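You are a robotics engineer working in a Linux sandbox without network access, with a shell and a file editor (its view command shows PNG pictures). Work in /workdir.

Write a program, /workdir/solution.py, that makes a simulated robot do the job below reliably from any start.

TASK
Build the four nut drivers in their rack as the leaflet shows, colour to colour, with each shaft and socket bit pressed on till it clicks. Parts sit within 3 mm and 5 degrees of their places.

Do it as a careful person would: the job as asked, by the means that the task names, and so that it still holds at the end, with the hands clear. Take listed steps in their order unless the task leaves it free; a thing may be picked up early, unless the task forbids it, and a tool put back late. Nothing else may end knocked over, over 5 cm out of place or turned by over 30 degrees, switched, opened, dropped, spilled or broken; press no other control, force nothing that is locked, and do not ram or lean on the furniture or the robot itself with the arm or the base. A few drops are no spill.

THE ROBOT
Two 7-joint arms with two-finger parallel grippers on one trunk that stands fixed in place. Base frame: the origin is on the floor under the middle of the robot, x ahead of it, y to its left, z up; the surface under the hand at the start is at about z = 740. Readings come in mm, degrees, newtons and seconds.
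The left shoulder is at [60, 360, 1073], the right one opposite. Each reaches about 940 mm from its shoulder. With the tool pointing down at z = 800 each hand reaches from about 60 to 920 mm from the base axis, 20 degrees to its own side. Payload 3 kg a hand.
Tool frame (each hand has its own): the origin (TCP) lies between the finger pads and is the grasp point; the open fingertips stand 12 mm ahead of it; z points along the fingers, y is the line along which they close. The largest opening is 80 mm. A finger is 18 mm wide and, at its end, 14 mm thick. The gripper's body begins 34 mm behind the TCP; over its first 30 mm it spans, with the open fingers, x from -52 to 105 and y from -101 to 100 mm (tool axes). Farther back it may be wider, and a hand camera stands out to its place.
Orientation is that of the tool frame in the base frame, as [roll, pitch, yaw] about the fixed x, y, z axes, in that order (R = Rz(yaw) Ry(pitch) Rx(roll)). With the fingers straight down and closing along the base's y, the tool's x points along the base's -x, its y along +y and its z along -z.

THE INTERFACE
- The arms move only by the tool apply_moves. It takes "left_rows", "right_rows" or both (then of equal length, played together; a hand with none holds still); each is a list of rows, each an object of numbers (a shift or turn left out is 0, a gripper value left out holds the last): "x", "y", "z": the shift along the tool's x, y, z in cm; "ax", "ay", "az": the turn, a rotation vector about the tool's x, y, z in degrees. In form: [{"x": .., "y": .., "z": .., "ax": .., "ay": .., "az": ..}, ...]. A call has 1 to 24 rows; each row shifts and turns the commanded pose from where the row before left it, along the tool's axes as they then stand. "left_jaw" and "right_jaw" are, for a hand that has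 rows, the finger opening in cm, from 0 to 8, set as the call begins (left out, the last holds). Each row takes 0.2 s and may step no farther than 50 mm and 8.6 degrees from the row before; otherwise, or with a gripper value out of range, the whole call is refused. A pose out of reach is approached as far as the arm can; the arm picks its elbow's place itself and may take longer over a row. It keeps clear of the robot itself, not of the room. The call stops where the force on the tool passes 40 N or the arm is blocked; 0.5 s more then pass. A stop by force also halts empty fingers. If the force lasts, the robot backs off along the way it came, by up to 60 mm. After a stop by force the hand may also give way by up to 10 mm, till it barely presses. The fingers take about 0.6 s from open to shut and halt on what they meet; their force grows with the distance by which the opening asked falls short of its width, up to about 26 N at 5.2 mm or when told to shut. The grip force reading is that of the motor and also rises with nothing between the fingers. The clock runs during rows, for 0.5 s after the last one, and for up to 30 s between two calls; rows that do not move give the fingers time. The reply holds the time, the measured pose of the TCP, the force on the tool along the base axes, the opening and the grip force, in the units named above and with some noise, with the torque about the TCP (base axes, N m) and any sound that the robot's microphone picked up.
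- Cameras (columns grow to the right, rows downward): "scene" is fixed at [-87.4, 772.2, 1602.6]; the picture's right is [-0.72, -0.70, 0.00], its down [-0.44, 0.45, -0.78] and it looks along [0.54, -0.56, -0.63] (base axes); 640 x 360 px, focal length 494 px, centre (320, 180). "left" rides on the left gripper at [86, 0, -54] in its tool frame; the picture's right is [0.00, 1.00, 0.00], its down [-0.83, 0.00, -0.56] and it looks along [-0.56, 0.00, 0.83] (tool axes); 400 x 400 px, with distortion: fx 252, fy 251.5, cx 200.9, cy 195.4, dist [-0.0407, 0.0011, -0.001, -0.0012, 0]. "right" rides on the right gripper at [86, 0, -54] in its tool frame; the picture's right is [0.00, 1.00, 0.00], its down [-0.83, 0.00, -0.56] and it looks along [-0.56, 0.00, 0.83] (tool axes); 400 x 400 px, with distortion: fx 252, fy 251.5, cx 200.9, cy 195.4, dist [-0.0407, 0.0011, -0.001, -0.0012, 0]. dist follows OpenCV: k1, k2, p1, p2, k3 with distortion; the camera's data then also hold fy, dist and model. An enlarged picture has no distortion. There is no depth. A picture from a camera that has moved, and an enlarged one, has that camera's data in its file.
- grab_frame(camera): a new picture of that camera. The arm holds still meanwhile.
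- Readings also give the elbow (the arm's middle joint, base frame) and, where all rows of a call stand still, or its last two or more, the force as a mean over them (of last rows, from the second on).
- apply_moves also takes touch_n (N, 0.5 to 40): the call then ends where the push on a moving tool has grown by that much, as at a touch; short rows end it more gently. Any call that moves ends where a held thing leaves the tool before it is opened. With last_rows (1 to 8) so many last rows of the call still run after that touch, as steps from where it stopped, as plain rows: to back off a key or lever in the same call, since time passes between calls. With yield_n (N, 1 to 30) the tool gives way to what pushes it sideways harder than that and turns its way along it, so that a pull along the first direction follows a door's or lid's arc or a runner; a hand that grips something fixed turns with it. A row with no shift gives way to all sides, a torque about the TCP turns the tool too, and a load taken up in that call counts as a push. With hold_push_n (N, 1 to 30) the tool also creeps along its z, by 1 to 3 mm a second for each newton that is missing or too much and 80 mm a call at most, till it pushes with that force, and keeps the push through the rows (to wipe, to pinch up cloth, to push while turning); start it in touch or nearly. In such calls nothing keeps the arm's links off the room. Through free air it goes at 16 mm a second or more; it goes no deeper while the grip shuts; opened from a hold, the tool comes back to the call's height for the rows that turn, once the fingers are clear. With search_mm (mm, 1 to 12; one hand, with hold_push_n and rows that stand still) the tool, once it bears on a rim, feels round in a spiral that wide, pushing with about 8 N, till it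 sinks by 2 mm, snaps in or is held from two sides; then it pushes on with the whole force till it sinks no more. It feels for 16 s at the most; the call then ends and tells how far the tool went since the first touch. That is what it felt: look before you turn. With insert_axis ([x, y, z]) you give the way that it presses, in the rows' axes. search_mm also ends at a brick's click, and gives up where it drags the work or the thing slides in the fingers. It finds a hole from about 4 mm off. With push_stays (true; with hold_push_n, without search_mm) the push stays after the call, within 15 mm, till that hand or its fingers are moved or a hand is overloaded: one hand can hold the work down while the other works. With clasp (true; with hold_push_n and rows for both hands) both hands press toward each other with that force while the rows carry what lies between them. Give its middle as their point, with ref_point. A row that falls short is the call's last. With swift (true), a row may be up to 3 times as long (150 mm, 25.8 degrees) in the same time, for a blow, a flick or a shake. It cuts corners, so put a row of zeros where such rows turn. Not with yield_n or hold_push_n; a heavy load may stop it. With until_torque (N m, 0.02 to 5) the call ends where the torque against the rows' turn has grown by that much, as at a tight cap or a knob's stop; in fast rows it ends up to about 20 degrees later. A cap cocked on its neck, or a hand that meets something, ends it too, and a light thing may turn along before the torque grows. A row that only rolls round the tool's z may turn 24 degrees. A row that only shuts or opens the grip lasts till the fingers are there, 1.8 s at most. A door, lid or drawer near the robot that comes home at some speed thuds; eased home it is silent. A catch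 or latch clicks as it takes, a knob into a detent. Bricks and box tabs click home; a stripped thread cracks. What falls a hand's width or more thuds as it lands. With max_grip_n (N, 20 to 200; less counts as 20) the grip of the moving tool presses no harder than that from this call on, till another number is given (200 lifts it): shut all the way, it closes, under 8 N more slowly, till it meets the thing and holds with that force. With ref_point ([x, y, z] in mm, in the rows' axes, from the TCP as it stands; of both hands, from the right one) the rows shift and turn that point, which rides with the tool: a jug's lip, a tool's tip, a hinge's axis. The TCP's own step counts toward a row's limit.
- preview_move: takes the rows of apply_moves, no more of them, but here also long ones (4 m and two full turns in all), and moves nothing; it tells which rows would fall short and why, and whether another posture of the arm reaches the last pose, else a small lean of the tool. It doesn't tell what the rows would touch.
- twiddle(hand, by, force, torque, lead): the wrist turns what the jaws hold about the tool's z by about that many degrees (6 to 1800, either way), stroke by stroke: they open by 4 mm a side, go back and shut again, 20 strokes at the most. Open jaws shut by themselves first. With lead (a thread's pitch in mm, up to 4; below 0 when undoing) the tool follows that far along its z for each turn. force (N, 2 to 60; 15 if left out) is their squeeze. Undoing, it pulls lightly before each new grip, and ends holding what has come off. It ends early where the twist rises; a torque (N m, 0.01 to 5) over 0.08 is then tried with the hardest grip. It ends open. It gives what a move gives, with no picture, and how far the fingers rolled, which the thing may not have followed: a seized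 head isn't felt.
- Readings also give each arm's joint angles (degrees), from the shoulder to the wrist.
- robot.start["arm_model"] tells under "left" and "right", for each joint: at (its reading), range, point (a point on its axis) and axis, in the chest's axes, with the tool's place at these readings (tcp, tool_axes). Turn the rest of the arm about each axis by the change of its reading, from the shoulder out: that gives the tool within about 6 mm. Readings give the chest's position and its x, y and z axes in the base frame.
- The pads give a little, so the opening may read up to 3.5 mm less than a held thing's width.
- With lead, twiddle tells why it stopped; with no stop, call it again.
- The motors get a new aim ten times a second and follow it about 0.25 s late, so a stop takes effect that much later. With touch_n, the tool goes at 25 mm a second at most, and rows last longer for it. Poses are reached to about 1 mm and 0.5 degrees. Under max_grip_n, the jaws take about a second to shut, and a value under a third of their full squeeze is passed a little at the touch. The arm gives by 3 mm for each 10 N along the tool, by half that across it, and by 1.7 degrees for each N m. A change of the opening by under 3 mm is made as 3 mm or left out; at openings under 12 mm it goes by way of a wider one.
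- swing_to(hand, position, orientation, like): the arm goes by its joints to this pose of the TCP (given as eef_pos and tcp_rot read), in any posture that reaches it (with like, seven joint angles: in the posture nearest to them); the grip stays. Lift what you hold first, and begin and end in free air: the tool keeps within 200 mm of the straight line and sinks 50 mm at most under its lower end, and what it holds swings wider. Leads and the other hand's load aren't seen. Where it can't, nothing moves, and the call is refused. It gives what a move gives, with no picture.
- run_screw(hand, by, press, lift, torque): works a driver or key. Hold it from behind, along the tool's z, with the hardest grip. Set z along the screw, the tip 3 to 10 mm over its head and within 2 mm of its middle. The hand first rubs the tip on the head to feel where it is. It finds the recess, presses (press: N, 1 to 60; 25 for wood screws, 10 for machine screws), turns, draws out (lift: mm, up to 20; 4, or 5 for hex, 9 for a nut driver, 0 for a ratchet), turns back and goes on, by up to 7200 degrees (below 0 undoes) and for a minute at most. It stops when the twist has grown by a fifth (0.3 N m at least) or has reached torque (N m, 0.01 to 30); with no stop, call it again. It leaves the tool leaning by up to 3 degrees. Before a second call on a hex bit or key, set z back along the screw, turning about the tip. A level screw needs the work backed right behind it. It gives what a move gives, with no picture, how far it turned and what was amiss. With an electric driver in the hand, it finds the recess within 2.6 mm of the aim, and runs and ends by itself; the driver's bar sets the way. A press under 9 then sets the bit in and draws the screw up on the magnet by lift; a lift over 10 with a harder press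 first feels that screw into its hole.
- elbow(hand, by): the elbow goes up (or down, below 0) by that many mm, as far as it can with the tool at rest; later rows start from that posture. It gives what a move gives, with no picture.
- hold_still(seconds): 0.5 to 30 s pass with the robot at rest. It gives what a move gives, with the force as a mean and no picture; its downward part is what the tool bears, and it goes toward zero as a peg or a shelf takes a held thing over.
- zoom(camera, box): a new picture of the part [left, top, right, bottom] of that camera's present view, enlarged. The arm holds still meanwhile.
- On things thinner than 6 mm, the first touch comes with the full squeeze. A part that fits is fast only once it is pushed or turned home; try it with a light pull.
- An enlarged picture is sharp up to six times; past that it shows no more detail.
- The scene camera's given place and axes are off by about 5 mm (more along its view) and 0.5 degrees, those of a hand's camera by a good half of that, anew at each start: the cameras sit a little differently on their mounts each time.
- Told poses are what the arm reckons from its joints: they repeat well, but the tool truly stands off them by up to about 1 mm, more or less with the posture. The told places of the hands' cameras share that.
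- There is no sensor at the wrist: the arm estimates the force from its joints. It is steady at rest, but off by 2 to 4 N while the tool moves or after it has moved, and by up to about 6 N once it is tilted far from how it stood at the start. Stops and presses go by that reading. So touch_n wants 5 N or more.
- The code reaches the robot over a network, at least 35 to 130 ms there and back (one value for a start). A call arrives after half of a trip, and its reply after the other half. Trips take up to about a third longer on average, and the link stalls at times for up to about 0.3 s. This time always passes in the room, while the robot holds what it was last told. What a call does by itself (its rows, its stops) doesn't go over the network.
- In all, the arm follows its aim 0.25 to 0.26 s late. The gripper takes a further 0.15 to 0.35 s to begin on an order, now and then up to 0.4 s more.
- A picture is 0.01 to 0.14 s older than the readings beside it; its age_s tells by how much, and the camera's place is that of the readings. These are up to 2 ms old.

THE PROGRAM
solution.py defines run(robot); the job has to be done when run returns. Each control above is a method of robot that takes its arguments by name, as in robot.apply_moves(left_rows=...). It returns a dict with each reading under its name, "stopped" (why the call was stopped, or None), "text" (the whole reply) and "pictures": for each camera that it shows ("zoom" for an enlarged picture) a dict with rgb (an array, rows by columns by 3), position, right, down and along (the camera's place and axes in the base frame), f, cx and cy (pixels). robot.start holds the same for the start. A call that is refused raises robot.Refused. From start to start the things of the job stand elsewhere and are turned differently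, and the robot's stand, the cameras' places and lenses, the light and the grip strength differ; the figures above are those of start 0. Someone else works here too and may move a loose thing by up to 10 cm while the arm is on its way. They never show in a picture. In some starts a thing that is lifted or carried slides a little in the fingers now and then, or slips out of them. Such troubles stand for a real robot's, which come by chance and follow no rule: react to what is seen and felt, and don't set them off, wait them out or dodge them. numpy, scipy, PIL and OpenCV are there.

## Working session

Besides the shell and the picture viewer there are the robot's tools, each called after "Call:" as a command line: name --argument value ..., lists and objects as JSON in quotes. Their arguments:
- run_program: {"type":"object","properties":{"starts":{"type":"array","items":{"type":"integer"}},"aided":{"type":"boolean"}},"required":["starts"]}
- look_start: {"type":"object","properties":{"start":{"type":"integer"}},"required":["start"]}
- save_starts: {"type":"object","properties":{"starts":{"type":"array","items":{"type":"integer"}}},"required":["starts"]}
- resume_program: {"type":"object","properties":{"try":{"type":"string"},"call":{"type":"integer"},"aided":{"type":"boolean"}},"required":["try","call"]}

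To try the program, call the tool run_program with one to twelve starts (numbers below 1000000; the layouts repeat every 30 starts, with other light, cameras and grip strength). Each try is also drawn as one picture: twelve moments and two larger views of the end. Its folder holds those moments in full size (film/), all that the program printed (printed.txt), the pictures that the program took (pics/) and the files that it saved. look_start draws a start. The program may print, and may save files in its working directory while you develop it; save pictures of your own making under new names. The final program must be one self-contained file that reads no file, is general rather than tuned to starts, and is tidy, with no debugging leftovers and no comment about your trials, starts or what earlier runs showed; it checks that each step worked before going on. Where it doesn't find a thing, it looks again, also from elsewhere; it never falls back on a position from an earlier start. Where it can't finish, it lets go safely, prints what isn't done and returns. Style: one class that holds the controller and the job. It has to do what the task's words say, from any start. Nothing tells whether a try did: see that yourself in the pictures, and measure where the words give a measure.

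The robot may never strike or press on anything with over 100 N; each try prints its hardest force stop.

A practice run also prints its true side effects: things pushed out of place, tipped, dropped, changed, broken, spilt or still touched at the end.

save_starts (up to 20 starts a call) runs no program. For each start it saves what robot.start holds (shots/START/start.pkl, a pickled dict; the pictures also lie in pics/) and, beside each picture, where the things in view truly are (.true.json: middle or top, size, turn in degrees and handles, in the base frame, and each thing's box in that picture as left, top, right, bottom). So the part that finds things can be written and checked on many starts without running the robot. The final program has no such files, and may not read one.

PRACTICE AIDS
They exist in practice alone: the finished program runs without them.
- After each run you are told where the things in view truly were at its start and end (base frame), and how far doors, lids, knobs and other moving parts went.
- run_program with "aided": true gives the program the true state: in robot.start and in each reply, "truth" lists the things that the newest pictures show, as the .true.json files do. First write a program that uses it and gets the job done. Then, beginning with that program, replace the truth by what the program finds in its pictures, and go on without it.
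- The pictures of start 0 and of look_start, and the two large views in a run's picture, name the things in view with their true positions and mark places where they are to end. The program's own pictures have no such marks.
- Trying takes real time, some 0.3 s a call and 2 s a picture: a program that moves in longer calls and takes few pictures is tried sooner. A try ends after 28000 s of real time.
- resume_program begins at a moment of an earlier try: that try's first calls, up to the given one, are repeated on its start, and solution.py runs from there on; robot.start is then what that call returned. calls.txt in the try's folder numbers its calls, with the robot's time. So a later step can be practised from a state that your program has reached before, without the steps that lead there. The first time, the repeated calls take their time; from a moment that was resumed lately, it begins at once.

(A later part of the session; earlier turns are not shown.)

```bash
cd /workdir && cat src/c_arm.py src/d_base.py src/e_room.py
```

```text
# ---------------------------------------------------------------- arms

def arm_chain(start, hand):
    arm, chest = start['arm_model'][hand], np.array(start['chest position'], float)
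    axes = np.array(start['chest axes'], float)
    tool = Rotation.from_matrix((np.array(arm['tool_axes']) @ axes).T).as_matrix()
    joint_axes = unit(np.array(arm['axis']) @ axes)
    return SimpleNamespace(rest=np.radians(arm['at']), limits=np.radians(arm['range']), axes=joint_axes,
                           skews=np.array([np.cross(np.eye(3), a) for a in joint_axes]),
                           points=np.array(arm['point']) @ axes + chest, tool=(np.array(arm['tcp']) @ axes + chest, tool))


def forward(chain, q):
    """Tool positions and rotations, joint points and joint axes for rows of joint angles."""
    R, t, points, axes = np.tile(np.eye(3), (len(q), 1, 1)), np.zeros((len(q), 3)), [], []
    for a, point, axis, K in zip((q - chain.rest).T[..., None, None], chain.points, chain.axes, chain.skews):
        points.append(R @ point + t)
        axes.append(R @ axis)
        R = R @ (np.eye(3) + np.sin(a) * K + (1 - np.cos(a)) * (K @ K))
        t = points[-1] - R @ point
    return R @ chain.tool[0] + t, R @ chain.tool[1], np.stack(points, 1), np.stack(axes, 1)


def solve(chain, poses, q, rounds=32):
    """Joint angles near q for a stack of poses, and how many degrees they stay off their limits (-1: out of reach)."""
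    for k in range(rounds):
        at, R, points, axes = forward(chain, q)
        error = np.hstack([(poses[0] - at) / 300, np.radians(rotvec(poses[1] @ R.swapaxes(1, 2)))])
        J = np.concatenate([np.cross(axes, at[:, None] - points) / 300, axes], 2)
        pull = (chain.rest - q) * (.5 if k < rounds - 8 else 0) * (np.arange(7) < 6)
        left = error - np.einsum('nji,nj->ni', J, pull)
        step = pull + (J @ np.linalg.solve(J.swapaxes(1, 2) @ J + 1e-3 * np.eye(6), left[..., None]))[..., 0]
        step *= np.minimum(1, .4 / np.maximum(1e-9, abs(step).max(1, keepdims=True)))
        q = np.clip(q + step, *chain.limits.T)
    margin = np.degrees(np.minimum(q - chain.limits[:, 0], chain.limits[:, 1] - q)).min(1)
    return q, np.where(np.linalg.norm(error, axis=1) < .003, margin, -1)


def postures(chain, poses):
    """The best posture for each of a stack of poses, and its margin."""
    n = len(poses[0])
    q = np.tile(chain.rest, (3 * n, 1))
    q[:, 6] = np.tile(chain.limits[6].mean() + np.radians([-105, 0, 105]), n)
    q, margin = solve(chain, some(poses, np.arange(3 * n) // 3), q)
    best = 3 * np.arange(n) + margin.reshape(-1, 3).argmax(1)
    return q[best], margin[best]


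def forearms(chain, q):
    """The forearm and wrist in each posture, as sets of solids."""
    _, R, points, axes = forward(chain, q)
    wrist, hinge = points[:, 4], axes[:, 5]
    return np.concatenate([solids((wrist, frame(wrist - points[:, 3], hinge)), [((-60, -65, -450), (60, 130, 35))]),
                           solids((wrist, frame(R[..., 2], hinge)), [((-135, -55, -80), (50, 55, 50))])], 1)


class Setback(Exception):
    """A step did not work out."""


class Builder:
    """Drives the two arms and does the job."""

    def __init__(self, robot):
        self.robot, self.now = robot, dict(robot.start)
        self.aim = {hand: self.pose(hand) for hand in SIDE}
        self.chain = {hand: arm_chain(robot.start, hand) for hand in SIDE}
        self.lens = {}
        for hand in SIDE:
            picture = robot.start['pictures'][hand]
            camera = np.array(picture['position']), np.column_stack([picture[k] for k in ('right', 'down', 'along')])
            self.lens[hand] = SimpleNamespace(mount=compose(inverse(self.pose(hand)), camera), f=picture['f'],
                                              centre=np.array([picture['cx'], picture['cy']]), trim=ORIGIN)
        self.sounds = ''
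        self.board = self.rack = None
        self.clutter = np.zeros((0, 5, 3))
        self.held = {hand: None for hand in SIDE}
        # A part's state is 'unseen', 'loose', 'held' or 'seated'.
        self.parts = {(kind, colour): model(kind, colour, state='unseen', clicked=False, searches=0, trouble='')
                      for kind in KINDS for colour in COLOURS}

    # ------------------------------------------------------------ readings and plain moves

    def pose(self, hand):
        return (np.array(self.now[hand + '_eef_pos'], float),
                Rotation.from_euler('xyz', self.now[hand + '_tcp_rot'], degrees=True).as_matrix())

    def width(self, hand):
        return self.now[hand + '_width']

    def joints(self, hand):
        return np.radians([self.now[hand + '_joint angles']])

    def command(self, hand, control, /, **arguments):
        """One call that moves a hand. Returns why it was stopped, or None; notices a part that has left the fingers."""
        reply = control(**arguments)
        self.now.update(reply)
        self.sounds += str(reply.get('heard') or '')
        for holder, hold in self.held.items():
            if hold and self.width(holder) < 5:
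                self.held[holder], self.aim[hand] = None, self.pose(hand)
                if not self.held[OTHER[holder]]:
                    hold.part.pose, hold.part.state = posed(hold.part, self.pose(holder)[0] * (1, 1, 0) + TABLE * EZ, EX), 'unseen'
                raise Setback('it slipped out of the fingers')
        return reply['stopped']

    def play(self, hand, rows, **options):
        return self.command(hand, self.robot.apply_moves, **{hand + '_rows': rows}, **options)

    def swing(self, hand, goal, q):
        """Goes through rows of joint angles to a pose; by halves, if the way is too wide or tilts a held part too far."""
        p, R = forward(self.chain[hand], q)[:2]
        wide = (np.linalg.norm(p - np.linspace(p[0], p[-1], len(p)), axis=1).max() > 170 or min(p[0, 2], p[-1, 2]) - p[:, 2].min() > 35
                or self.held[hand] and angle(R[1:, :, 2], R[:-1, :, 2]).sum() > 55)
        if not wide:
            try:
                stopped = self.command(hand, self.robot.swing_to, hand=hand, position=goal[0].tolist(), like=np.degrees(q[-1]).tolist(),
                                       orientation=Rotation.from_matrix(goal[1]).as_euler('xyz', degrees=True).tolist())
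            except self.robot.Refused:
                self.log('swing refused', np.degrees(q[0]), np.degrees(q[-1]))
            else:
                self.aim[hand] = self.pose(hand)
                if stopped or apart(self.pose(hand), goal, 5, 3):
                    raise Setback(f'the {hand} hand was stopped: {stopped}')
                self.aim[hand] = goal
                return
        if len(q) < 3:
            raise Setback(f'the {hand} arm finds no way')
        half = len(q) // 2
        self.swing(hand, (p[half], R[half]), q[:half + 1])
        self.swing(hand, goal, q[half:])

    def drive(self, hand, *poses, step=45., pause=0, **options):
        """Moves straight through the poses, step mm a row at most. Returns why it was stopped, or None."""
        rows, path = [], [self.aim[hand]]
        for p, R in list(poses) + [(poses or path)[-1]] * pause:
            p0, R0 = path[-1]
            swing = rotvec(R0.T @ R)
            n = int(max(np.linalg.norm(p - p0) / step, np.linalg.norm(swing) / 8.5)) + 1
            for k in range(1, n + 1):
                shift = path[-1][1].T @ (p - p0) / n / 10
                rows.append(dict(zip(('x', 'y', 'z', 'ax', 'ay', 'az'), map(float, (*shift, *swing / n)))))
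                path.append((p0 + (p - p0) * k / n, R0 @ turn(swing, np.linalg.norm(swing) * k / n)))
        pressing = 'hold_push_n' in options
        for first in range(0, len(rows), 24):
            stopped = self.play(hand, rows[first:first + 24], **options)
            (p, R), (at, Rat) = path[min(first + 24, len(rows))], self.pose(hand)
            short = not pressing and apart((p, R), (at, Rat), 10, 5)
            if stopped or short:
                break
        # The rows count from the commanded pose, which the readings follow only loosely, and the arm gives under a push.
        if stopped:
            self.aim[hand] = at, Rat
        elif pressing or short or np.linalg.norm(at - p) > 3:
            push = -Rat[:, 2] @ self.now[hand + '_contact_force']
            self.aim[hand] = backed((at, Rat), -GIVE * push * (push > 5))
        else:
            gain, twist = .3 + .4 * min(1, np.linalg.norm(p - path[0][0]) / 200), rotvec(R.T @ Rat)
            self.aim[hand] = p + gain * (at - p), R @ turn(twist, .25 * np.linalg.norm(twist))
        return stopped or ('the arm fell short' if short else None)

    def move(self, hand, *poses, **options):
        """A drive that has to arrive."""
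        stopped = self.drive(hand, *poses, **options)
        if stopped:
            raise Setback(f'the {hand} hand was stopped: {stopped}')

    def settle(self, hand, pose, within=.5):
        """Goes to a nearby pose, again and again till the hand reads close to it."""
        for _ in range(5):
            self.move(hand, pose, step=12)
            if np.linalg.norm((self.pose(hand)[0] - pose[0])[:2]) < within:
                return

    def draw_back(self, hand, by):
        self.move(hand, backed(self.aim[hand], min(by, 12)), step=6)
        if by > 12:
            self.move(hand, backed(self.aim[hand], by - 12), step=20)

    def jaws(self, hand, opening):
        if abs(self.width(hand) - opening) > 1.5:
            self.play(hand, [{'x': 0.}], **{hand + '_jaw': float(np.clip(opening, 0, 80)) / 10})

    # ------------------------------------------------------------ cameras

    def view(self, hand, picture):
        rgb, centre = picture['rgb'], np.array([picture['cx'], picture['cy']], float)
        if picture.get('dist') is not None:
            lens, plain = (np.array([[picture['f'], 0, centre[0]], [0, fy, centre[1]], [0, 0, 1]])
                           for fy in (picture.get('fy', picture['f']), picture['f']))
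            rgb = cv2.undistort(rgb, lens, np.array(picture['dist'], float), None, plain)
        grown = np.array([-1, 1])[:, None]
        screens = [solids(self.pose(hand), gripper_boxes(self.width(hand))[:6] + .3 * grown),
                   solids(self.pose(OTHER[hand]), gripper_boxes(self.width(OTHER[hand])) + 1.5 * grown)]
        if self.rack:
            screens += [solids(self.rack, [((-22, -128, 0), (22, 128, RACK_TOP - 2))]), solids(self.board, [STAND])]
        told = np.array(picture['position']), np.column_stack([picture[k] for k in ('right', 'down', 'along')])
        eye, R = compose(compose(self.pose(hand), self.lens[hand].trim), compose(inverse(self.pose(hand)), told))
        return SimpleNamespace(rgb=rgb.astype(np.float32), f=picture['f'], centre=centre, eye=eye, axes=R.T, channels={},
                               doubt=.4, screens=np.concatenate(screens))

    def glance(self, hand):
        return self.view(hand, self.robot.grab_frame(camera=hand)['pictures'][hand])

    def close_up(self, hand, points, rim):
        """An enlarged picture that holds the points with rim mm around them."""
        lens, points = self.lens[hand], np.atleast_2d(points)
        eye, R = compose(self.pose(hand), lens.mount)
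        camera = SimpleNamespace(eye=eye, axes=R.T, f=lens.f, centre=lens.centre)
        pixels = project(camera, points)
        low, high = pixels.min(0), pixels.max(0)
        size = int(np.clip((high - low).max() + 2 * rim * scale(camera, points.mean(0)), 64, 400))
        left, top = np.clip((low + high - size) / 2, 0, 400 - size).astype(int).tolist()
        return self.view(hand, self.robot.zoom(camera=hand, box=[left, top, left + size, top + size])['pictures']['zoom'])

    def calibrate(self, hand):
        """Finds how a camera sits off its told place, by the hand's own black pads and two rack holes seen from both sides."""
        lines = np.array([[(6.4, 9.7, 11.7), (8.7, 9, -5.3), EY], [(8.7, 7.8, -5.4), (-8.5, 7.8, -5.3), EY],
                          [(6.4, 9.6, 11.6), (6.4, 0, 11.6), EZ], [(-8.5, 7.8, -5.2), (-8.5, 0, -5.2), -EZ]])
        lines[:, :2, 1] += self.width(hand) / 2
        sightings, sides = [], [1, -1]
        for yaw in (0, 180):
            self.travel(hand, (to_world(self.rack, (0, 64 * SIDE[hand], 270)), turn(EZ, yaw) @ DOWN))
            pose, doubt = self.pose(hand), (np.eye(3), (4, 4, 4), (.01, .01, .01))
            for side in sides.copy():
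                pad = model('lines', 'dark', pose, doubt, lines=lines * (1, side, 1), pivot=lines[0, 1] * (1, side, 1))
                if self.sight(pad, self.close_up(hand, to_world(pose, pad.lines[:, 0]), 7), 7, pose, sightings):
                    sides.remove(side)
            holes = [model('rack', 'dark', self.rack, doubt, holes=[y], pivot=np.array([0, y, RACK_TOP]))
                     for y in HOLE_Y.values() if y * SIDE[hand] > 0]
            view = self.close_up(hand, [middle(hole) for hole in holes], 30)
            for hole in holes:
                self.sight(hole, view, 12, pose, sightings)

        def misses(x):
            R, rack = turn(x[3:6], np.linalg.norm(x[3:6])), (self.rack[0] + (*x[6:8], 0), turn(EZ, x[8]) @ self.rack[1])
            spots = [thing.pivot if thing.kind == 'lines' else to_local(at, to_world(rack, thing.pivot)) for thing, at, _ in sightings]
            return np.concatenate([np.cross(R @ sight, spot - eye - x[:3]) / (.1 if thing.kind == 'lines' else .3)
                                   for (thing, _, sight), spot in zip(sightings, spots)] + [x / (3, 3, 3, .4, .4, .4, 20, 20, 5)])

        eye = self.lens[hand].mount[0]
        result = least_squares(misses, np.zeros(9), loss='soft_l1', f_scale=3)
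        x = result.x
        self.log('calibrate', hand, x, len(sightings), result.fun)
        R = turn(x[3:6], np.linalg.norm(x[3:6]))
        self.lens[hand].trim = eye + x[:3] - R @ eye, R

    @staticmethod
    def sight(thing, view, reach, pose, sightings):
        """Notes the direction, in the frame of the tool at a pose, in which a thing shows; tells whether it does."""
        slide(thing, view, reach)
        fit([thing], [view])
        if quality(thing) > .5:
            sightings.append((thing, pose, unit(middle(thing) - view.eye) @ pose[1]))
        return quality(thing) > .5

    # ------------------------------------------------------------ the room, and ways through it

    def ground(self):
        table = solids(ORIGIN, [((0, -1500, TABLE - 100), (2000, 1500, TABLE))])
        return np.concatenate([table, solids(self.board, [BOARD])]) if self.board else table

    def seat(self, part):
        """Where the base of a part belongs."""
        return to_world(self.rack, (0, HOLE_Y[part.colour], HOLE_FLOOR + SIZES[part.kind].base))

    def things(self, without=(), finished=False):
        """All that stands on the table, as solids; if finished, as it will stand once the handles and shafts are in."""
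        found = [self.clutter]
        if self.rack:
            pegs = [((-83, y - 3, 0), (-77, y + 3, 6)) for y in PEG_Y]
            ribs = [((x, y - 15, 0), (x + 11, y + 15, 9)) for y in CRADLE_Y.values() for x in (-7, 58)]
            found += [solids(self.board, [STAND] + pegs + ribs), solids(self.rack, RACK)]
        for part in self.parts.values():
            if finished:
                found.append(solids((self.seat(part), self.rack[1]), bounds(part.shape)))
            if part.state != 'held' and part.pose is not None and (part.kind == 'bit' or not finished) and all(part is not other for other in without):
                found.append(solids((part.pose[0], frame(part.pose[1][:, 2], self.board[1][:, 1] / 10 + EZ)), bounds(part.shape)))
        return np.concatenate(found)

    def hand_solids(self, hand, poses, width=None):
        """A hand and what it holds, at one pose or a stack of them."""
        sets = [solids(poses, gripper_boxes(self.width(hand) if width is None else width))]
        if self.held[hand]:
            sets.append(solids(compose(poses, self.held[hand].grip), bounds(self.held[hand].part.shape)))
        return np.concatenate(sets, -3)

    def arm_solids(self, hand):
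        return np.concatenate([self.hand_solids(hand, self.pose(hand)), forearms(self.chain[hand], self.joints(hand))[0]])

    def room(self, hand):
        """Everything that a hand has to stay clear of."""
        return np.concatenate([self.ground(), self.things(), self.arm_solids(OTHER[hand])])

    def ease(self, hand, poses, merit, room, most=60):
        """The merits of poses, less what their postures lack; only the most promising are tried, the rest get -inf."""
        tried = np.argsort(-merit)[:min(most, np.isfinite(merit).sum())]
        result = np.full(len(merit), -np.inf)
        if len(tried):
            q, margin = postures(self.chain[hand], some(poses, tried))
            fine = (margin > 4) & (clearance(forearms(self.chain[hand], q), room, 10) > 3)
            result[tried[fine]] = (merit[tried] - np.maximum(0, 25 - margin) / 4)[fine]
        return result

    def gaps(self, hand, q, room):
        """How far a hand, what it holds and its forearm stay from the room in each posture."""
        chain = self.chain[hand]
        p, R = forward(chain, q)[:2]
        return np.minimum(clearance(self.hand_solids(hand, (p, R)), room), clearance(forearms(chain, q), room) + 8)

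    def exits(self, hand, pose, q, room):
        """The clear straight ways out of a pose, each as (length, pose at its end, posture there)."""
        ways = [-length * pose[1][:, 2] for length in (0, 30, 70, 120, 190)] + [length * EZ for length in (70, 190)]
        ways += [np.array([-110, 0, 120]), 120 * (EZ - pose[1][:, 2])]
        ways = np.unique(np.round(ways), axis=0)
        p = pose[0] + (ways[:, None] * np.linspace(0, 1, 12)[:, None]).reshape(-1, 3)
        q, margin = solve(self.chain[hand], (p, np.tile(pose[1], (len(p), 1, 1))), np.tile(q, (len(p), 1)), 8)
        gaps = np.where(margin > 0, self.gaps(hand, q, room), -99).reshape(-1, 12)
        return [(np.linalg.norm(way), shifted(pose, way), end) for way, gap, end in zip(ways, gaps, q[11::12])
                if not way.any() or gap[1:].min() > min(gap[0], 5) - 1]

    def route(self, hand, goal):
        """The shortest clear way to a pose: straight out, a swing of the joints, straight in. Returns the swing's ends and postures."""
        chain, room, best = self.chain[hand], self.room(hand), (-np.inf,)
        pairs = itertools.product(self.exits(hand, self.aim[hand], self.joints(hand), room),
                                  self.exits(hand, goal, postures(chain, some(goal, None))[0], room))
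        for (_, a, qa), (_, b, qb) in sorted(pairs, key=lambda pair: pair[0][0] + pair[1][0]):
            q = np.linspace(qa, qb, int(np.degrees(abs(qb - qa)).sum() / 5) + 2)
            best = max(best, (self.gaps(hand, q, room).min(), a, b, q), key=lambda way: way[0])
            if best[0] > 25:
                break
        return best[1:] if best[0] > 8 else None

    def travel(self, hand, *goals):
        """Goes to the first of the poses that has a clear way, and returns it."""
        for goal in goals:
            if not apart(self.pose(hand), goal):
                return goal
            way = self.route(hand, goal)
            if way:
                if apart(self.aim[hand], way[0]):
                    self.move(hand, way[0])
                self.swing(hand, *way[1:])
                if apart(way[1], goal):
                    self.move(hand, goal)
                return goal
        raise Setback(f'the {hand} hand has no clear way')

    def park(self, hand):
        self.travel(hand, PARK[hand])

    def parked(self, hand):
        """A parked arm, as solids."""
        q = postures(self.chain[hand], some(PARK[hand], None))[0]
        return np.concatenate([solids(PARK[hand], gripper_boxes(80)), forearms(self.chain[hand], q)[0]])

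    def vantage(self, hand, target, elevations, distances, liking, pitches=(0,), room=None):
        """The best tool poses for looking at a target; liking rates the lines of sight.

        The first elevation, distance and pitch of the tool are liked best."""
        room, mount = self.room(hand) if room is None else room, self.lens[hand].mount
        heading, elevation, distance, pitch = grid(range(0, 360, 15), elevations, distances, pitches)
        sight, R = (turn(EZ, heading) @ turn(EY, elevation))[..., 0], turn(EZ, heading) @ turn(EY, -pitch) @ DOWN
        eye = target - sight * distance[:, None]
        poses = eye - R @ mount[0], R
        gaps = clearance(self.hand_solids(hand, poses, 80), room)
        in_sight = clearance(rods(eye, target - 25 * sight, 1), np.concatenate([self.things(), self.arm_solids(OTHER[hand])]), 12)
        merit = (liking(sight) + gaps / 10 + np.clip(in_sight, -4, 12) / 1.5 - abs(distance - distances[0]) / 25
                 - abs(elevation - elevations[0]) / 8 - abs(pitch - pitches[0]) / 8)
        return best_of(poses, self.ease(hand, poses, np.where(gaps > 18, merit, -np.inf), room, 150))

    def look_at(self, target, distance, liking=lambda sight: 6 * sight[:, 0], hand=None, elevations=(62, 54, 70)):
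        """Takes a free hand's camera to where it sees the target from above, and returns that hand."""
        nearer = 'left' if target[1] > 0 else 'right'
        for hand in [hand] if hand else [h for h in (nearer, OTHER[nearer]) if not self.held[h]]:
            if abs(self.pose(OTHER[hand])[0][1] - target[1]) < 330:
                self.park(OTHER[hand])
            poses = self.vantage(hand, target, elevations, distance + np.array([0, 50, 110]), liking)
            if poses:
                self.travel(hand, *poses)
                self.jaws(hand, 80)
                return hand
        raise Setback('there is no place to look from')
```

```bash
cd /workdir && cat src/f_find.py
```

```text
    # ------------------------------------------------------------ finding things

    def find_board(self):
        """Finds the board by the pattern of its handles and shafts; returns the views."""
        marks, views = [], []
        for colour in COLOURS:
            y = CRADLE_Y[colour]
            marks += [(colour, [(x, y + dy, 13) for x in (-10, 25, 60) for dy in (-8, 8)], 1),
                      (colour, [(x, y + dy, 13) for x in (-10, 60) for dy in (-22, 22)] + [(-28, y, 13), (88, y, 13)], -1),
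                      (colour, [(-80, STAND_Y[colour], z) for z in (45, 60)], .4)]
        for x, y in ((600, 170), (750, 280), (450, 280)):
            views += [self.glance(self.look_at(np.array([x, y * side, TABLE]), 480, hand=hand)) for hand, side in SIDE.items()]
            self.board, merit = lay_out(marks, views, (560, 0, BOARD_TOP), (240, 280, 36))
            self.log('board', self.board, merit)
            if merit > 2:
                return views
        self.board = None
        raise Setback('the board is not to be seen')

    @staticmethod
    def place_rack(views, near):
        """The rack's rough pose, by its colour patches and dark holes, and how well it shows there."""
        marks = []
        for colour, y in HOLE_Y.items():
            marks += [(colour, [(x, y + dy, z) for x, z in ((-32, 3), (-26, 3), (-21, 15)) for dy in (-13, 0, 13)], 1),
                      (colour, [(-29, y - 26, 3), (-29, y + 26, 3), (-44, y, 3), (-21, y, 34)], -1),
                      ('dark', [(0, y, RACK_TOP)], .3), ('dark', [(0, y + dy, RACK_TOP) for dy in (-22, 22)], -.3)]
        return lay_out(marks, views, near, (110, 110, 36))

    def find_rack(self):
        """Looks at the rack and places it, by the handles in it and its empty holes; returns a view of its surroundings."""
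        for distance in (300, 390):
            hand, before = self.look_at(self.rack[0], distance), self.rack
            view = self.glance(hand)
            pose, merit = self.place_rack([view], self.rack[0])
            self.move_rack(pose)
            close, pairs = self.close_up(hand, to_world(pose, [(0, y, z) for y in (-96, 96) for z in (46, 105)]), 25), []
            for colour, y in HOLE_Y.items():
                thing = model('rack', 'dark', pose, holes=[y], pivot=np.array([0, y, RACK_TOP]))
                if self.parts['handle', colour].state == 'seated':
                    thing = self.parts['handle', colour]
                if self.refit(thing, close, 10):
                    pairs.append((y * EY, middle(thing)))
            self.move_rack(aligned(pairs) if len(pairs) > 1 else pose if merit > 2.5 else before)
            self.log('rack', self.rack, pose, len(pairs), merit)
            if len(pairs) > 1 or merit > 2.5:
                return view
        raise Setback('the rack is not to be seen')

    def move_rack(self, pose):
        self.rack = pose
        for part in self.parts.values():
            if part.state == 'seated':
                self.mark_seated(part)

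    def find_clutter(self, views):
        """Notes the leaflet behind the board, and any large coloured thing beside it, as solids."""
        lean = turn(EY, 25)
        marks = [('pale', [lean @ (0, y, 6) for y in range(-200, 201, 25)], 1), ('pale', [(-7, y, 0) for y in range(-200, 201, 25)], -1),
                 ('pale', [lean @ (0, y, z) for y in (-203, 203) for z in (10, 30, 50)], .5),
                 ('pale', [lean @ (0, y, z) for y in (-218, 218) for z in (10, 30, 50)], -.5)]
        foot, merit = lay_out(marks, views, to_world(self.board, (220, 0, TABLE - BOARD_TOP)), (100, 220, 30))
        self.log('leaflet', foot, merit)
        self.clutter = np.concatenate([solids((foot[0], foot[1] @ lean), [((-4, -218, -5), (10, 218, 305))]),
                                       solids(foot, [((60, -218, 0), (200, 218, 120))])])
        x, y = grid(range(-200, 361, 40), range(-560, 561, 40))
        cells = to_world(self.board, np.column_stack([x, y, 0 * x])[(abs(x) > 140) | (abs(y) > 335)])
        points = cells[:, None] + np.column_stack(grid((-15, -5, 5, 15), (-15, -5, 5, 15), [10]))
        shares = [(sample(tinted(view, colour), project(view, points)) * in_picture(project(view, points))).mean(1)
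                  for view in views for colour in COLOURS]
        cells = cells[np.max(shares, 0) > .6]
        self.clutter = np.concatenate([self.clutter, solids((cells, np.eye(3)), [((-25, -25, -10), (25, 25, 90))])[:, 0]])

    def survey(self):
        """Finds everything on the table. Handles and shafts are looked for where the board keeps them, just before each is taken."""
        for hand in SIDE:
            self.jaws(hand, 80)
            self.move(hand, shifted(self.aim[hand], EZ * max(0, 1080 - self.aim[hand][0][2])))
        views = self.find_board()
        self.rack = self.place_rack(views, to_world(self.board, (45, 0, 0)))[0]
        self.find_clutter(views)
        pairs = []
        for hand, side in SIDE.items():
            self.park(OTHER[hand])
            self.calibrate(hand)
            self.look_at(to_world(self.board, (20, 230 * side, 0)), 330, lambda sight: -6 * sight[:, 0], hand)
            views.append(self.glance(hand))
            places = {colour: np.array([25, y, 13]) for colour, y in CRADLE_Y.items() if y * side > 0}
            close = self.close_up(hand, to_world(self.board, list(places.values())), 60)
            for colour, place in places.items():
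                handle = self.parts['handle', colour]
                handle.pose = posed(handle, to_world(self.board, place), self.board[1][:, 0])
                if self.refit(handle, close, 12):
                    handle.state = 'loose'
                    pairs.append((place, middle(handle)))
        if len(pairs) > 2:
            self.board = aligned(pairs)
        for colour, y in STAND_Y.items():
            shaft = self.parts['shaft', colour]
            shaft.pose, shaft.state = (to_world(self.board, (-80, y, 3)), self.board[1]), 'loose'
        views.append(self.find_rack())
        self.find_clutter(views)
        for part in self.parts.values():
            if part.state == 'unseen':
                self.attempt(self.search, part, views[::-1])

    def refit(self, part, view, reach):
        """Places a part that rests at a known height by one view; tells whether it is there."""
        before = part.pose
        slide(part, view, reach, ways=LEVEL)
        part.doubt = np.eye(3), (2, 2, .3), (.7, .7, 6)
        fit([part], [view], self.standing())
        self.log('refit', part, before)
        if quality(part) < .5:
            part.pose = before
        return quality(part) >= .5

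    def standing(self):
        return [part for part in self.parts.values() if part.state in ('loose', 'seated')]

    def mark_seated(self, part):
        part.pose, part.state = (self.seat(part), self.rack[1]), 'seated'

    def sits(self, part, hands):
        """Whether a part shows in its place to one of the hands' cameras."""
        others = [other for other in self.standing() if other is not part]
        for hand in hands:
            guess = model(part.kind, part.colour, (self.seat(part), self.rack[1]), (np.eye(3), (2, 2, 2), (2, 2, .1)))
            view = self.close_up(hand, ends(guess), 20)
            slide(guess, view, 6, others)
            fit([guess], [view], others)
            self.log('sits', guess, guess.pose[0] - self.seat(part))
            if quality(guess) > .3:
                return True
        return False

    def inspect(self, parts):
        """Looks at the rack from its front, and if need be from aslant; returns those of the parts that are not in their places."""
        for heading in (0, 40):
            if parts:
                target = to_world(self.rack, (0, np.mean([HOLE_Y[part.colour] for part in parts]), 110))
                along = turn(EZ, heading) @ self.rack[1][:, 0]
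                hand = self.look_at(target, 300, lambda sight: 20 * sight @ along, elevations=(35, 45, 55))
                parts = [part for part in parts if not self.sits(part, [hand])]
        return parts

    def strays(self, view, colour):
        """The patches of a colour in a view that nothing known accounts for."""
        grown, y = np.array([-3, 3])[:, None], HOLE_Y[colour]
        known = [solids(part.pose, bounds(part.shape) + grown) for part in self.standing() if part.colour == colour]
        patches = solids(self.rack, [((-39, y - 20, 2), (-20, y + 20, 4)), ((-22, y - 20, 3), (-20, y + 20, 27))])
        return blobs(view, colour, np.concatenate(known + [patches, self.clutter]))

    def floor(self, point):
        """The height of what a thing at a point would rest on."""
        fixed = np.concatenate([self.ground(), solids(self.board, [STAND]), solids(self.rack, RACK)])
        over = (abs(np.einsum('nij,nj->ni', fixed[:, 2:4], point - fixed[:, 0])) < fixed[:, 1, :2]).all(1)
        tops = fixed[over, 0, 2] + fixed[over, 1, 2]
        return tops[tops < point[2]].max(initial=TABLE)

    def on_seat(self, part):
        return np.linalg.norm((part.pose[0] - self.seat(part))[:2]) < 5 and part.pose[1][2, 2] > .98

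    def search(self, part, views=()):
        """Looks for a part in the given views, round where it was last, then all over the table; each time from other sides."""
        last = self.board[0] if part.pose is None else middle(part) * (1, 1, 0) + BOARD_TOP * EZ
        if part.pose is not None and np.linalg.norm((last - self.seat(part))[:2]) < 30 and not self.inspect([part]):
            self.mark_seated(part)
            part.state = 'seated' if part.clicked or part.kind == 'handle' else 'loose'
            return
        places = to_world(self.board, np.column_stack(grid((-100, 130), (-110, 110, -330, 330, -560, 560), [0])))
        places = [(last, 0), (last, 80), (last, -80)] + [(place, 0) for place in sorted(places, key=lambda place: np.linalg.norm(place - last))]
        part.searches += 1
        tried = []
        for view in views:
            if part.state == 'unseen':
                self.follow_up(part, view, tried)
        for place, aside in places:
            inward = turn(EZ, aside + (0, 0, 50, -50)[part.searches]) @ unit((self.rack[0] - place) * (1, .3, 0))
            if part.state == 'unseen':
                self.attempt(lambda: self.follow_up(part, self.glance(self.look_at(place, 300, lambda sight: 12 * sight @ inward)), tried))
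        if part.state == 'unseen':
            raise Setback('it is nowhere to be seen')
        part.searches = 0

    def follow_up(self, part, view, tried):
        """Takes a closer look at the patches in a view that may be a part, unless their spots were tried twice already."""
        usual, ranked = {'handle': (26, 70), 'shaft': (12, 28), 'bit': (13, 16)}[part.kind], []
        for blob in self.strays(view, part.colour):
            spot = at_height(blob, BOARD_TOP + 8)
            size = blob.size * np.linalg.norm(spot - blob.eye)
            if .2 * usual[0] < size[0] < 2.2 * usual[0] and .3 * usual[1] < size[1] < 2.2 * usual[1] and np.linalg.norm(spot - self.board[0]) < 700:
                ranked.append((abs(np.log(size / usual)).sum(), spot, blob))
        self.log('strays', part, [r[:2] for r in ranked])
        for _, spot, blob in sorted(ranked, key=lambda entry: entry[0])[:3]:
            if part.state == 'unseen' and sum(np.linalg.norm(spot - old) < 20 for old in tried) < 2:
                tried.append(spot)
                self.attempt(self.identify, part.colour, blob)

    def identify(self, colour, blob):
        """Looks at a patch of colour from two or three sides, till it is clear which part it is and how it lies."""
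        views, seen, sights, hand = [], [], [], None
        spot, ends_of_sight = at_height(blob, BOARD_TOP + 8), [at_height(blob, z) for z in (TABLE, TABLE + 70)]
        size = blob.size * np.linalg.norm(spot - blob.eye)

        def liking(sight):
            """First from where the patch was seen, then from other sides."""
            return np.min([np.minimum(angle(sight, old), 45) / 2 for old in sights], 0) + sight[:, 0] if sights else 6 * sight @ blob.sight

        def unlikeness(other):
            return (abs(np.log(other.size.prod() * np.sum((spot - other.eye) ** 2) / size.prod()))
                    + np.linalg.norm(np.cross(spot - other.eye, other.sight)) / 20)

        for _ in range(3):
            hand = self.look_at(spot, 190, liking, hand, (55, 47, 63))
            view = self.close_up(hand, ends_of_sight, 24 + .8 * size[1])
            sights.append(unit(spot - view.eye))
            found = [other for other in self.strays(view, colour) if other.size[0] * np.linalg.norm(spot - view.eye) > 2.5]
            if found:
                views.append(view)
                seen.append(min(found, key=unlikeness))
                ends_of_sight = [at_height(seen[-1], z) for z in (TABLE, TABLE + 70)]
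                spot = at_height(seen[-1], BOARD_TOP + 8)
            if not seen or len(seen) > 1 and found and self.recognise(colour, views, seen):
                return

    def recognise(self, colour, views, seen):
        """Notes which part a patch seen in several views is, and how it lies; tells whether that is clear."""
        centre = crossing(np.array([b.eye for b in seen]), np.array([b.sight for b in seen]))
        planes = [np.cross(b.sight, b.along) for b in seen]
        axes = [unit(np.cross(*planes[-2:])), EZ, *turn(EZ, range(0, 180, 30)) @ unit(np.cross(planes[-1], EZ))]
        long = max(b.size[1] * np.linalg.norm(centre - b.eye) for b in seen)
        guesses = []
        for kind in KINDS:
            if self.parts[kind, colour].state in ('unseen', 'loose') and (long > 24 if kind == 'handle' else long < 45):
                for axis in axes + [-axis for axis in axes[:3] if kind == 'handle']:
                    guess = model(kind, colour, None, (np.eye(3), (5, 5, 5), (20, 20, 20)))
                    guess.pose = posed(guess, centre, axis)
                    others = [other for other in self.standing() if other is not self.parts[kind, colour]]
                    for view in views:
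                        view.doubt = .8
                        slide(guess, view, 8, others)
                    fit([guess], views, others)
                    guesses.append(guess)
        if not guesses:
            return False
        best = max(guesses, key=quality)
        self.log('identify', best, [(g.kind[0], round(quality(g), 2)) for g in sorted(guesses, key=quality)[-4:]], marks_at_top(best, views))
        part, at, axis, enough = self.parts[best.kind, colour], middle(best), best.pose[1][:, 2], .6
        floor, size = self.floor(at), SIZES[best.kind]
        if best.kind != 'handle' and marks_at_top(best, views) < 0:
            axis = -axis
        if abs(at[2] - floor - thickness(best) / 2) < 4.5 and abs(axis[2]) < .14:
            at, axis, enough = np.array([*at[:2], floor + thickness(best) / 2]), unit(axis * (1, 1, 0)), .5
            best.doubt = np.eye(3), (2, 2, .05), (.1, .1, 5)
        elif abs(at[2] - floor - size.length / 2) < 9 and abs(axis[2]) > .97:
            if best.kind == 'bit':
                best.pose = np.array([*at[:2], floor]), np.eye(3)
                axis = -EZ * np.sign(sum(squareness(best, view, 25) for view in views))
            at, axis = np.array([*at[:2], floor + (size.middle if axis[2] > 0 else size.length - size.middle)]), EZ * np.sign(axis[2])
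            best.doubt, enough = (np.eye(3), (2, 2, .05), (.1, .1, .1)), .4
        best.pose = posed(best, at, axis)
        fit([best], views, [other for other in self.standing() if other is not part])
        self.log('found' if quality(best) > enough else 'unclear', best)
        if quality(best) > enough:
            part.pose, part.state = posed(part, middle(best), best.pose[1][:, 2]), 'loose'
            if self.on_seat(part) and (part.clicked or part.kind == 'handle'):
                self.mark_seated(part)
        return quality(best) > enough
```

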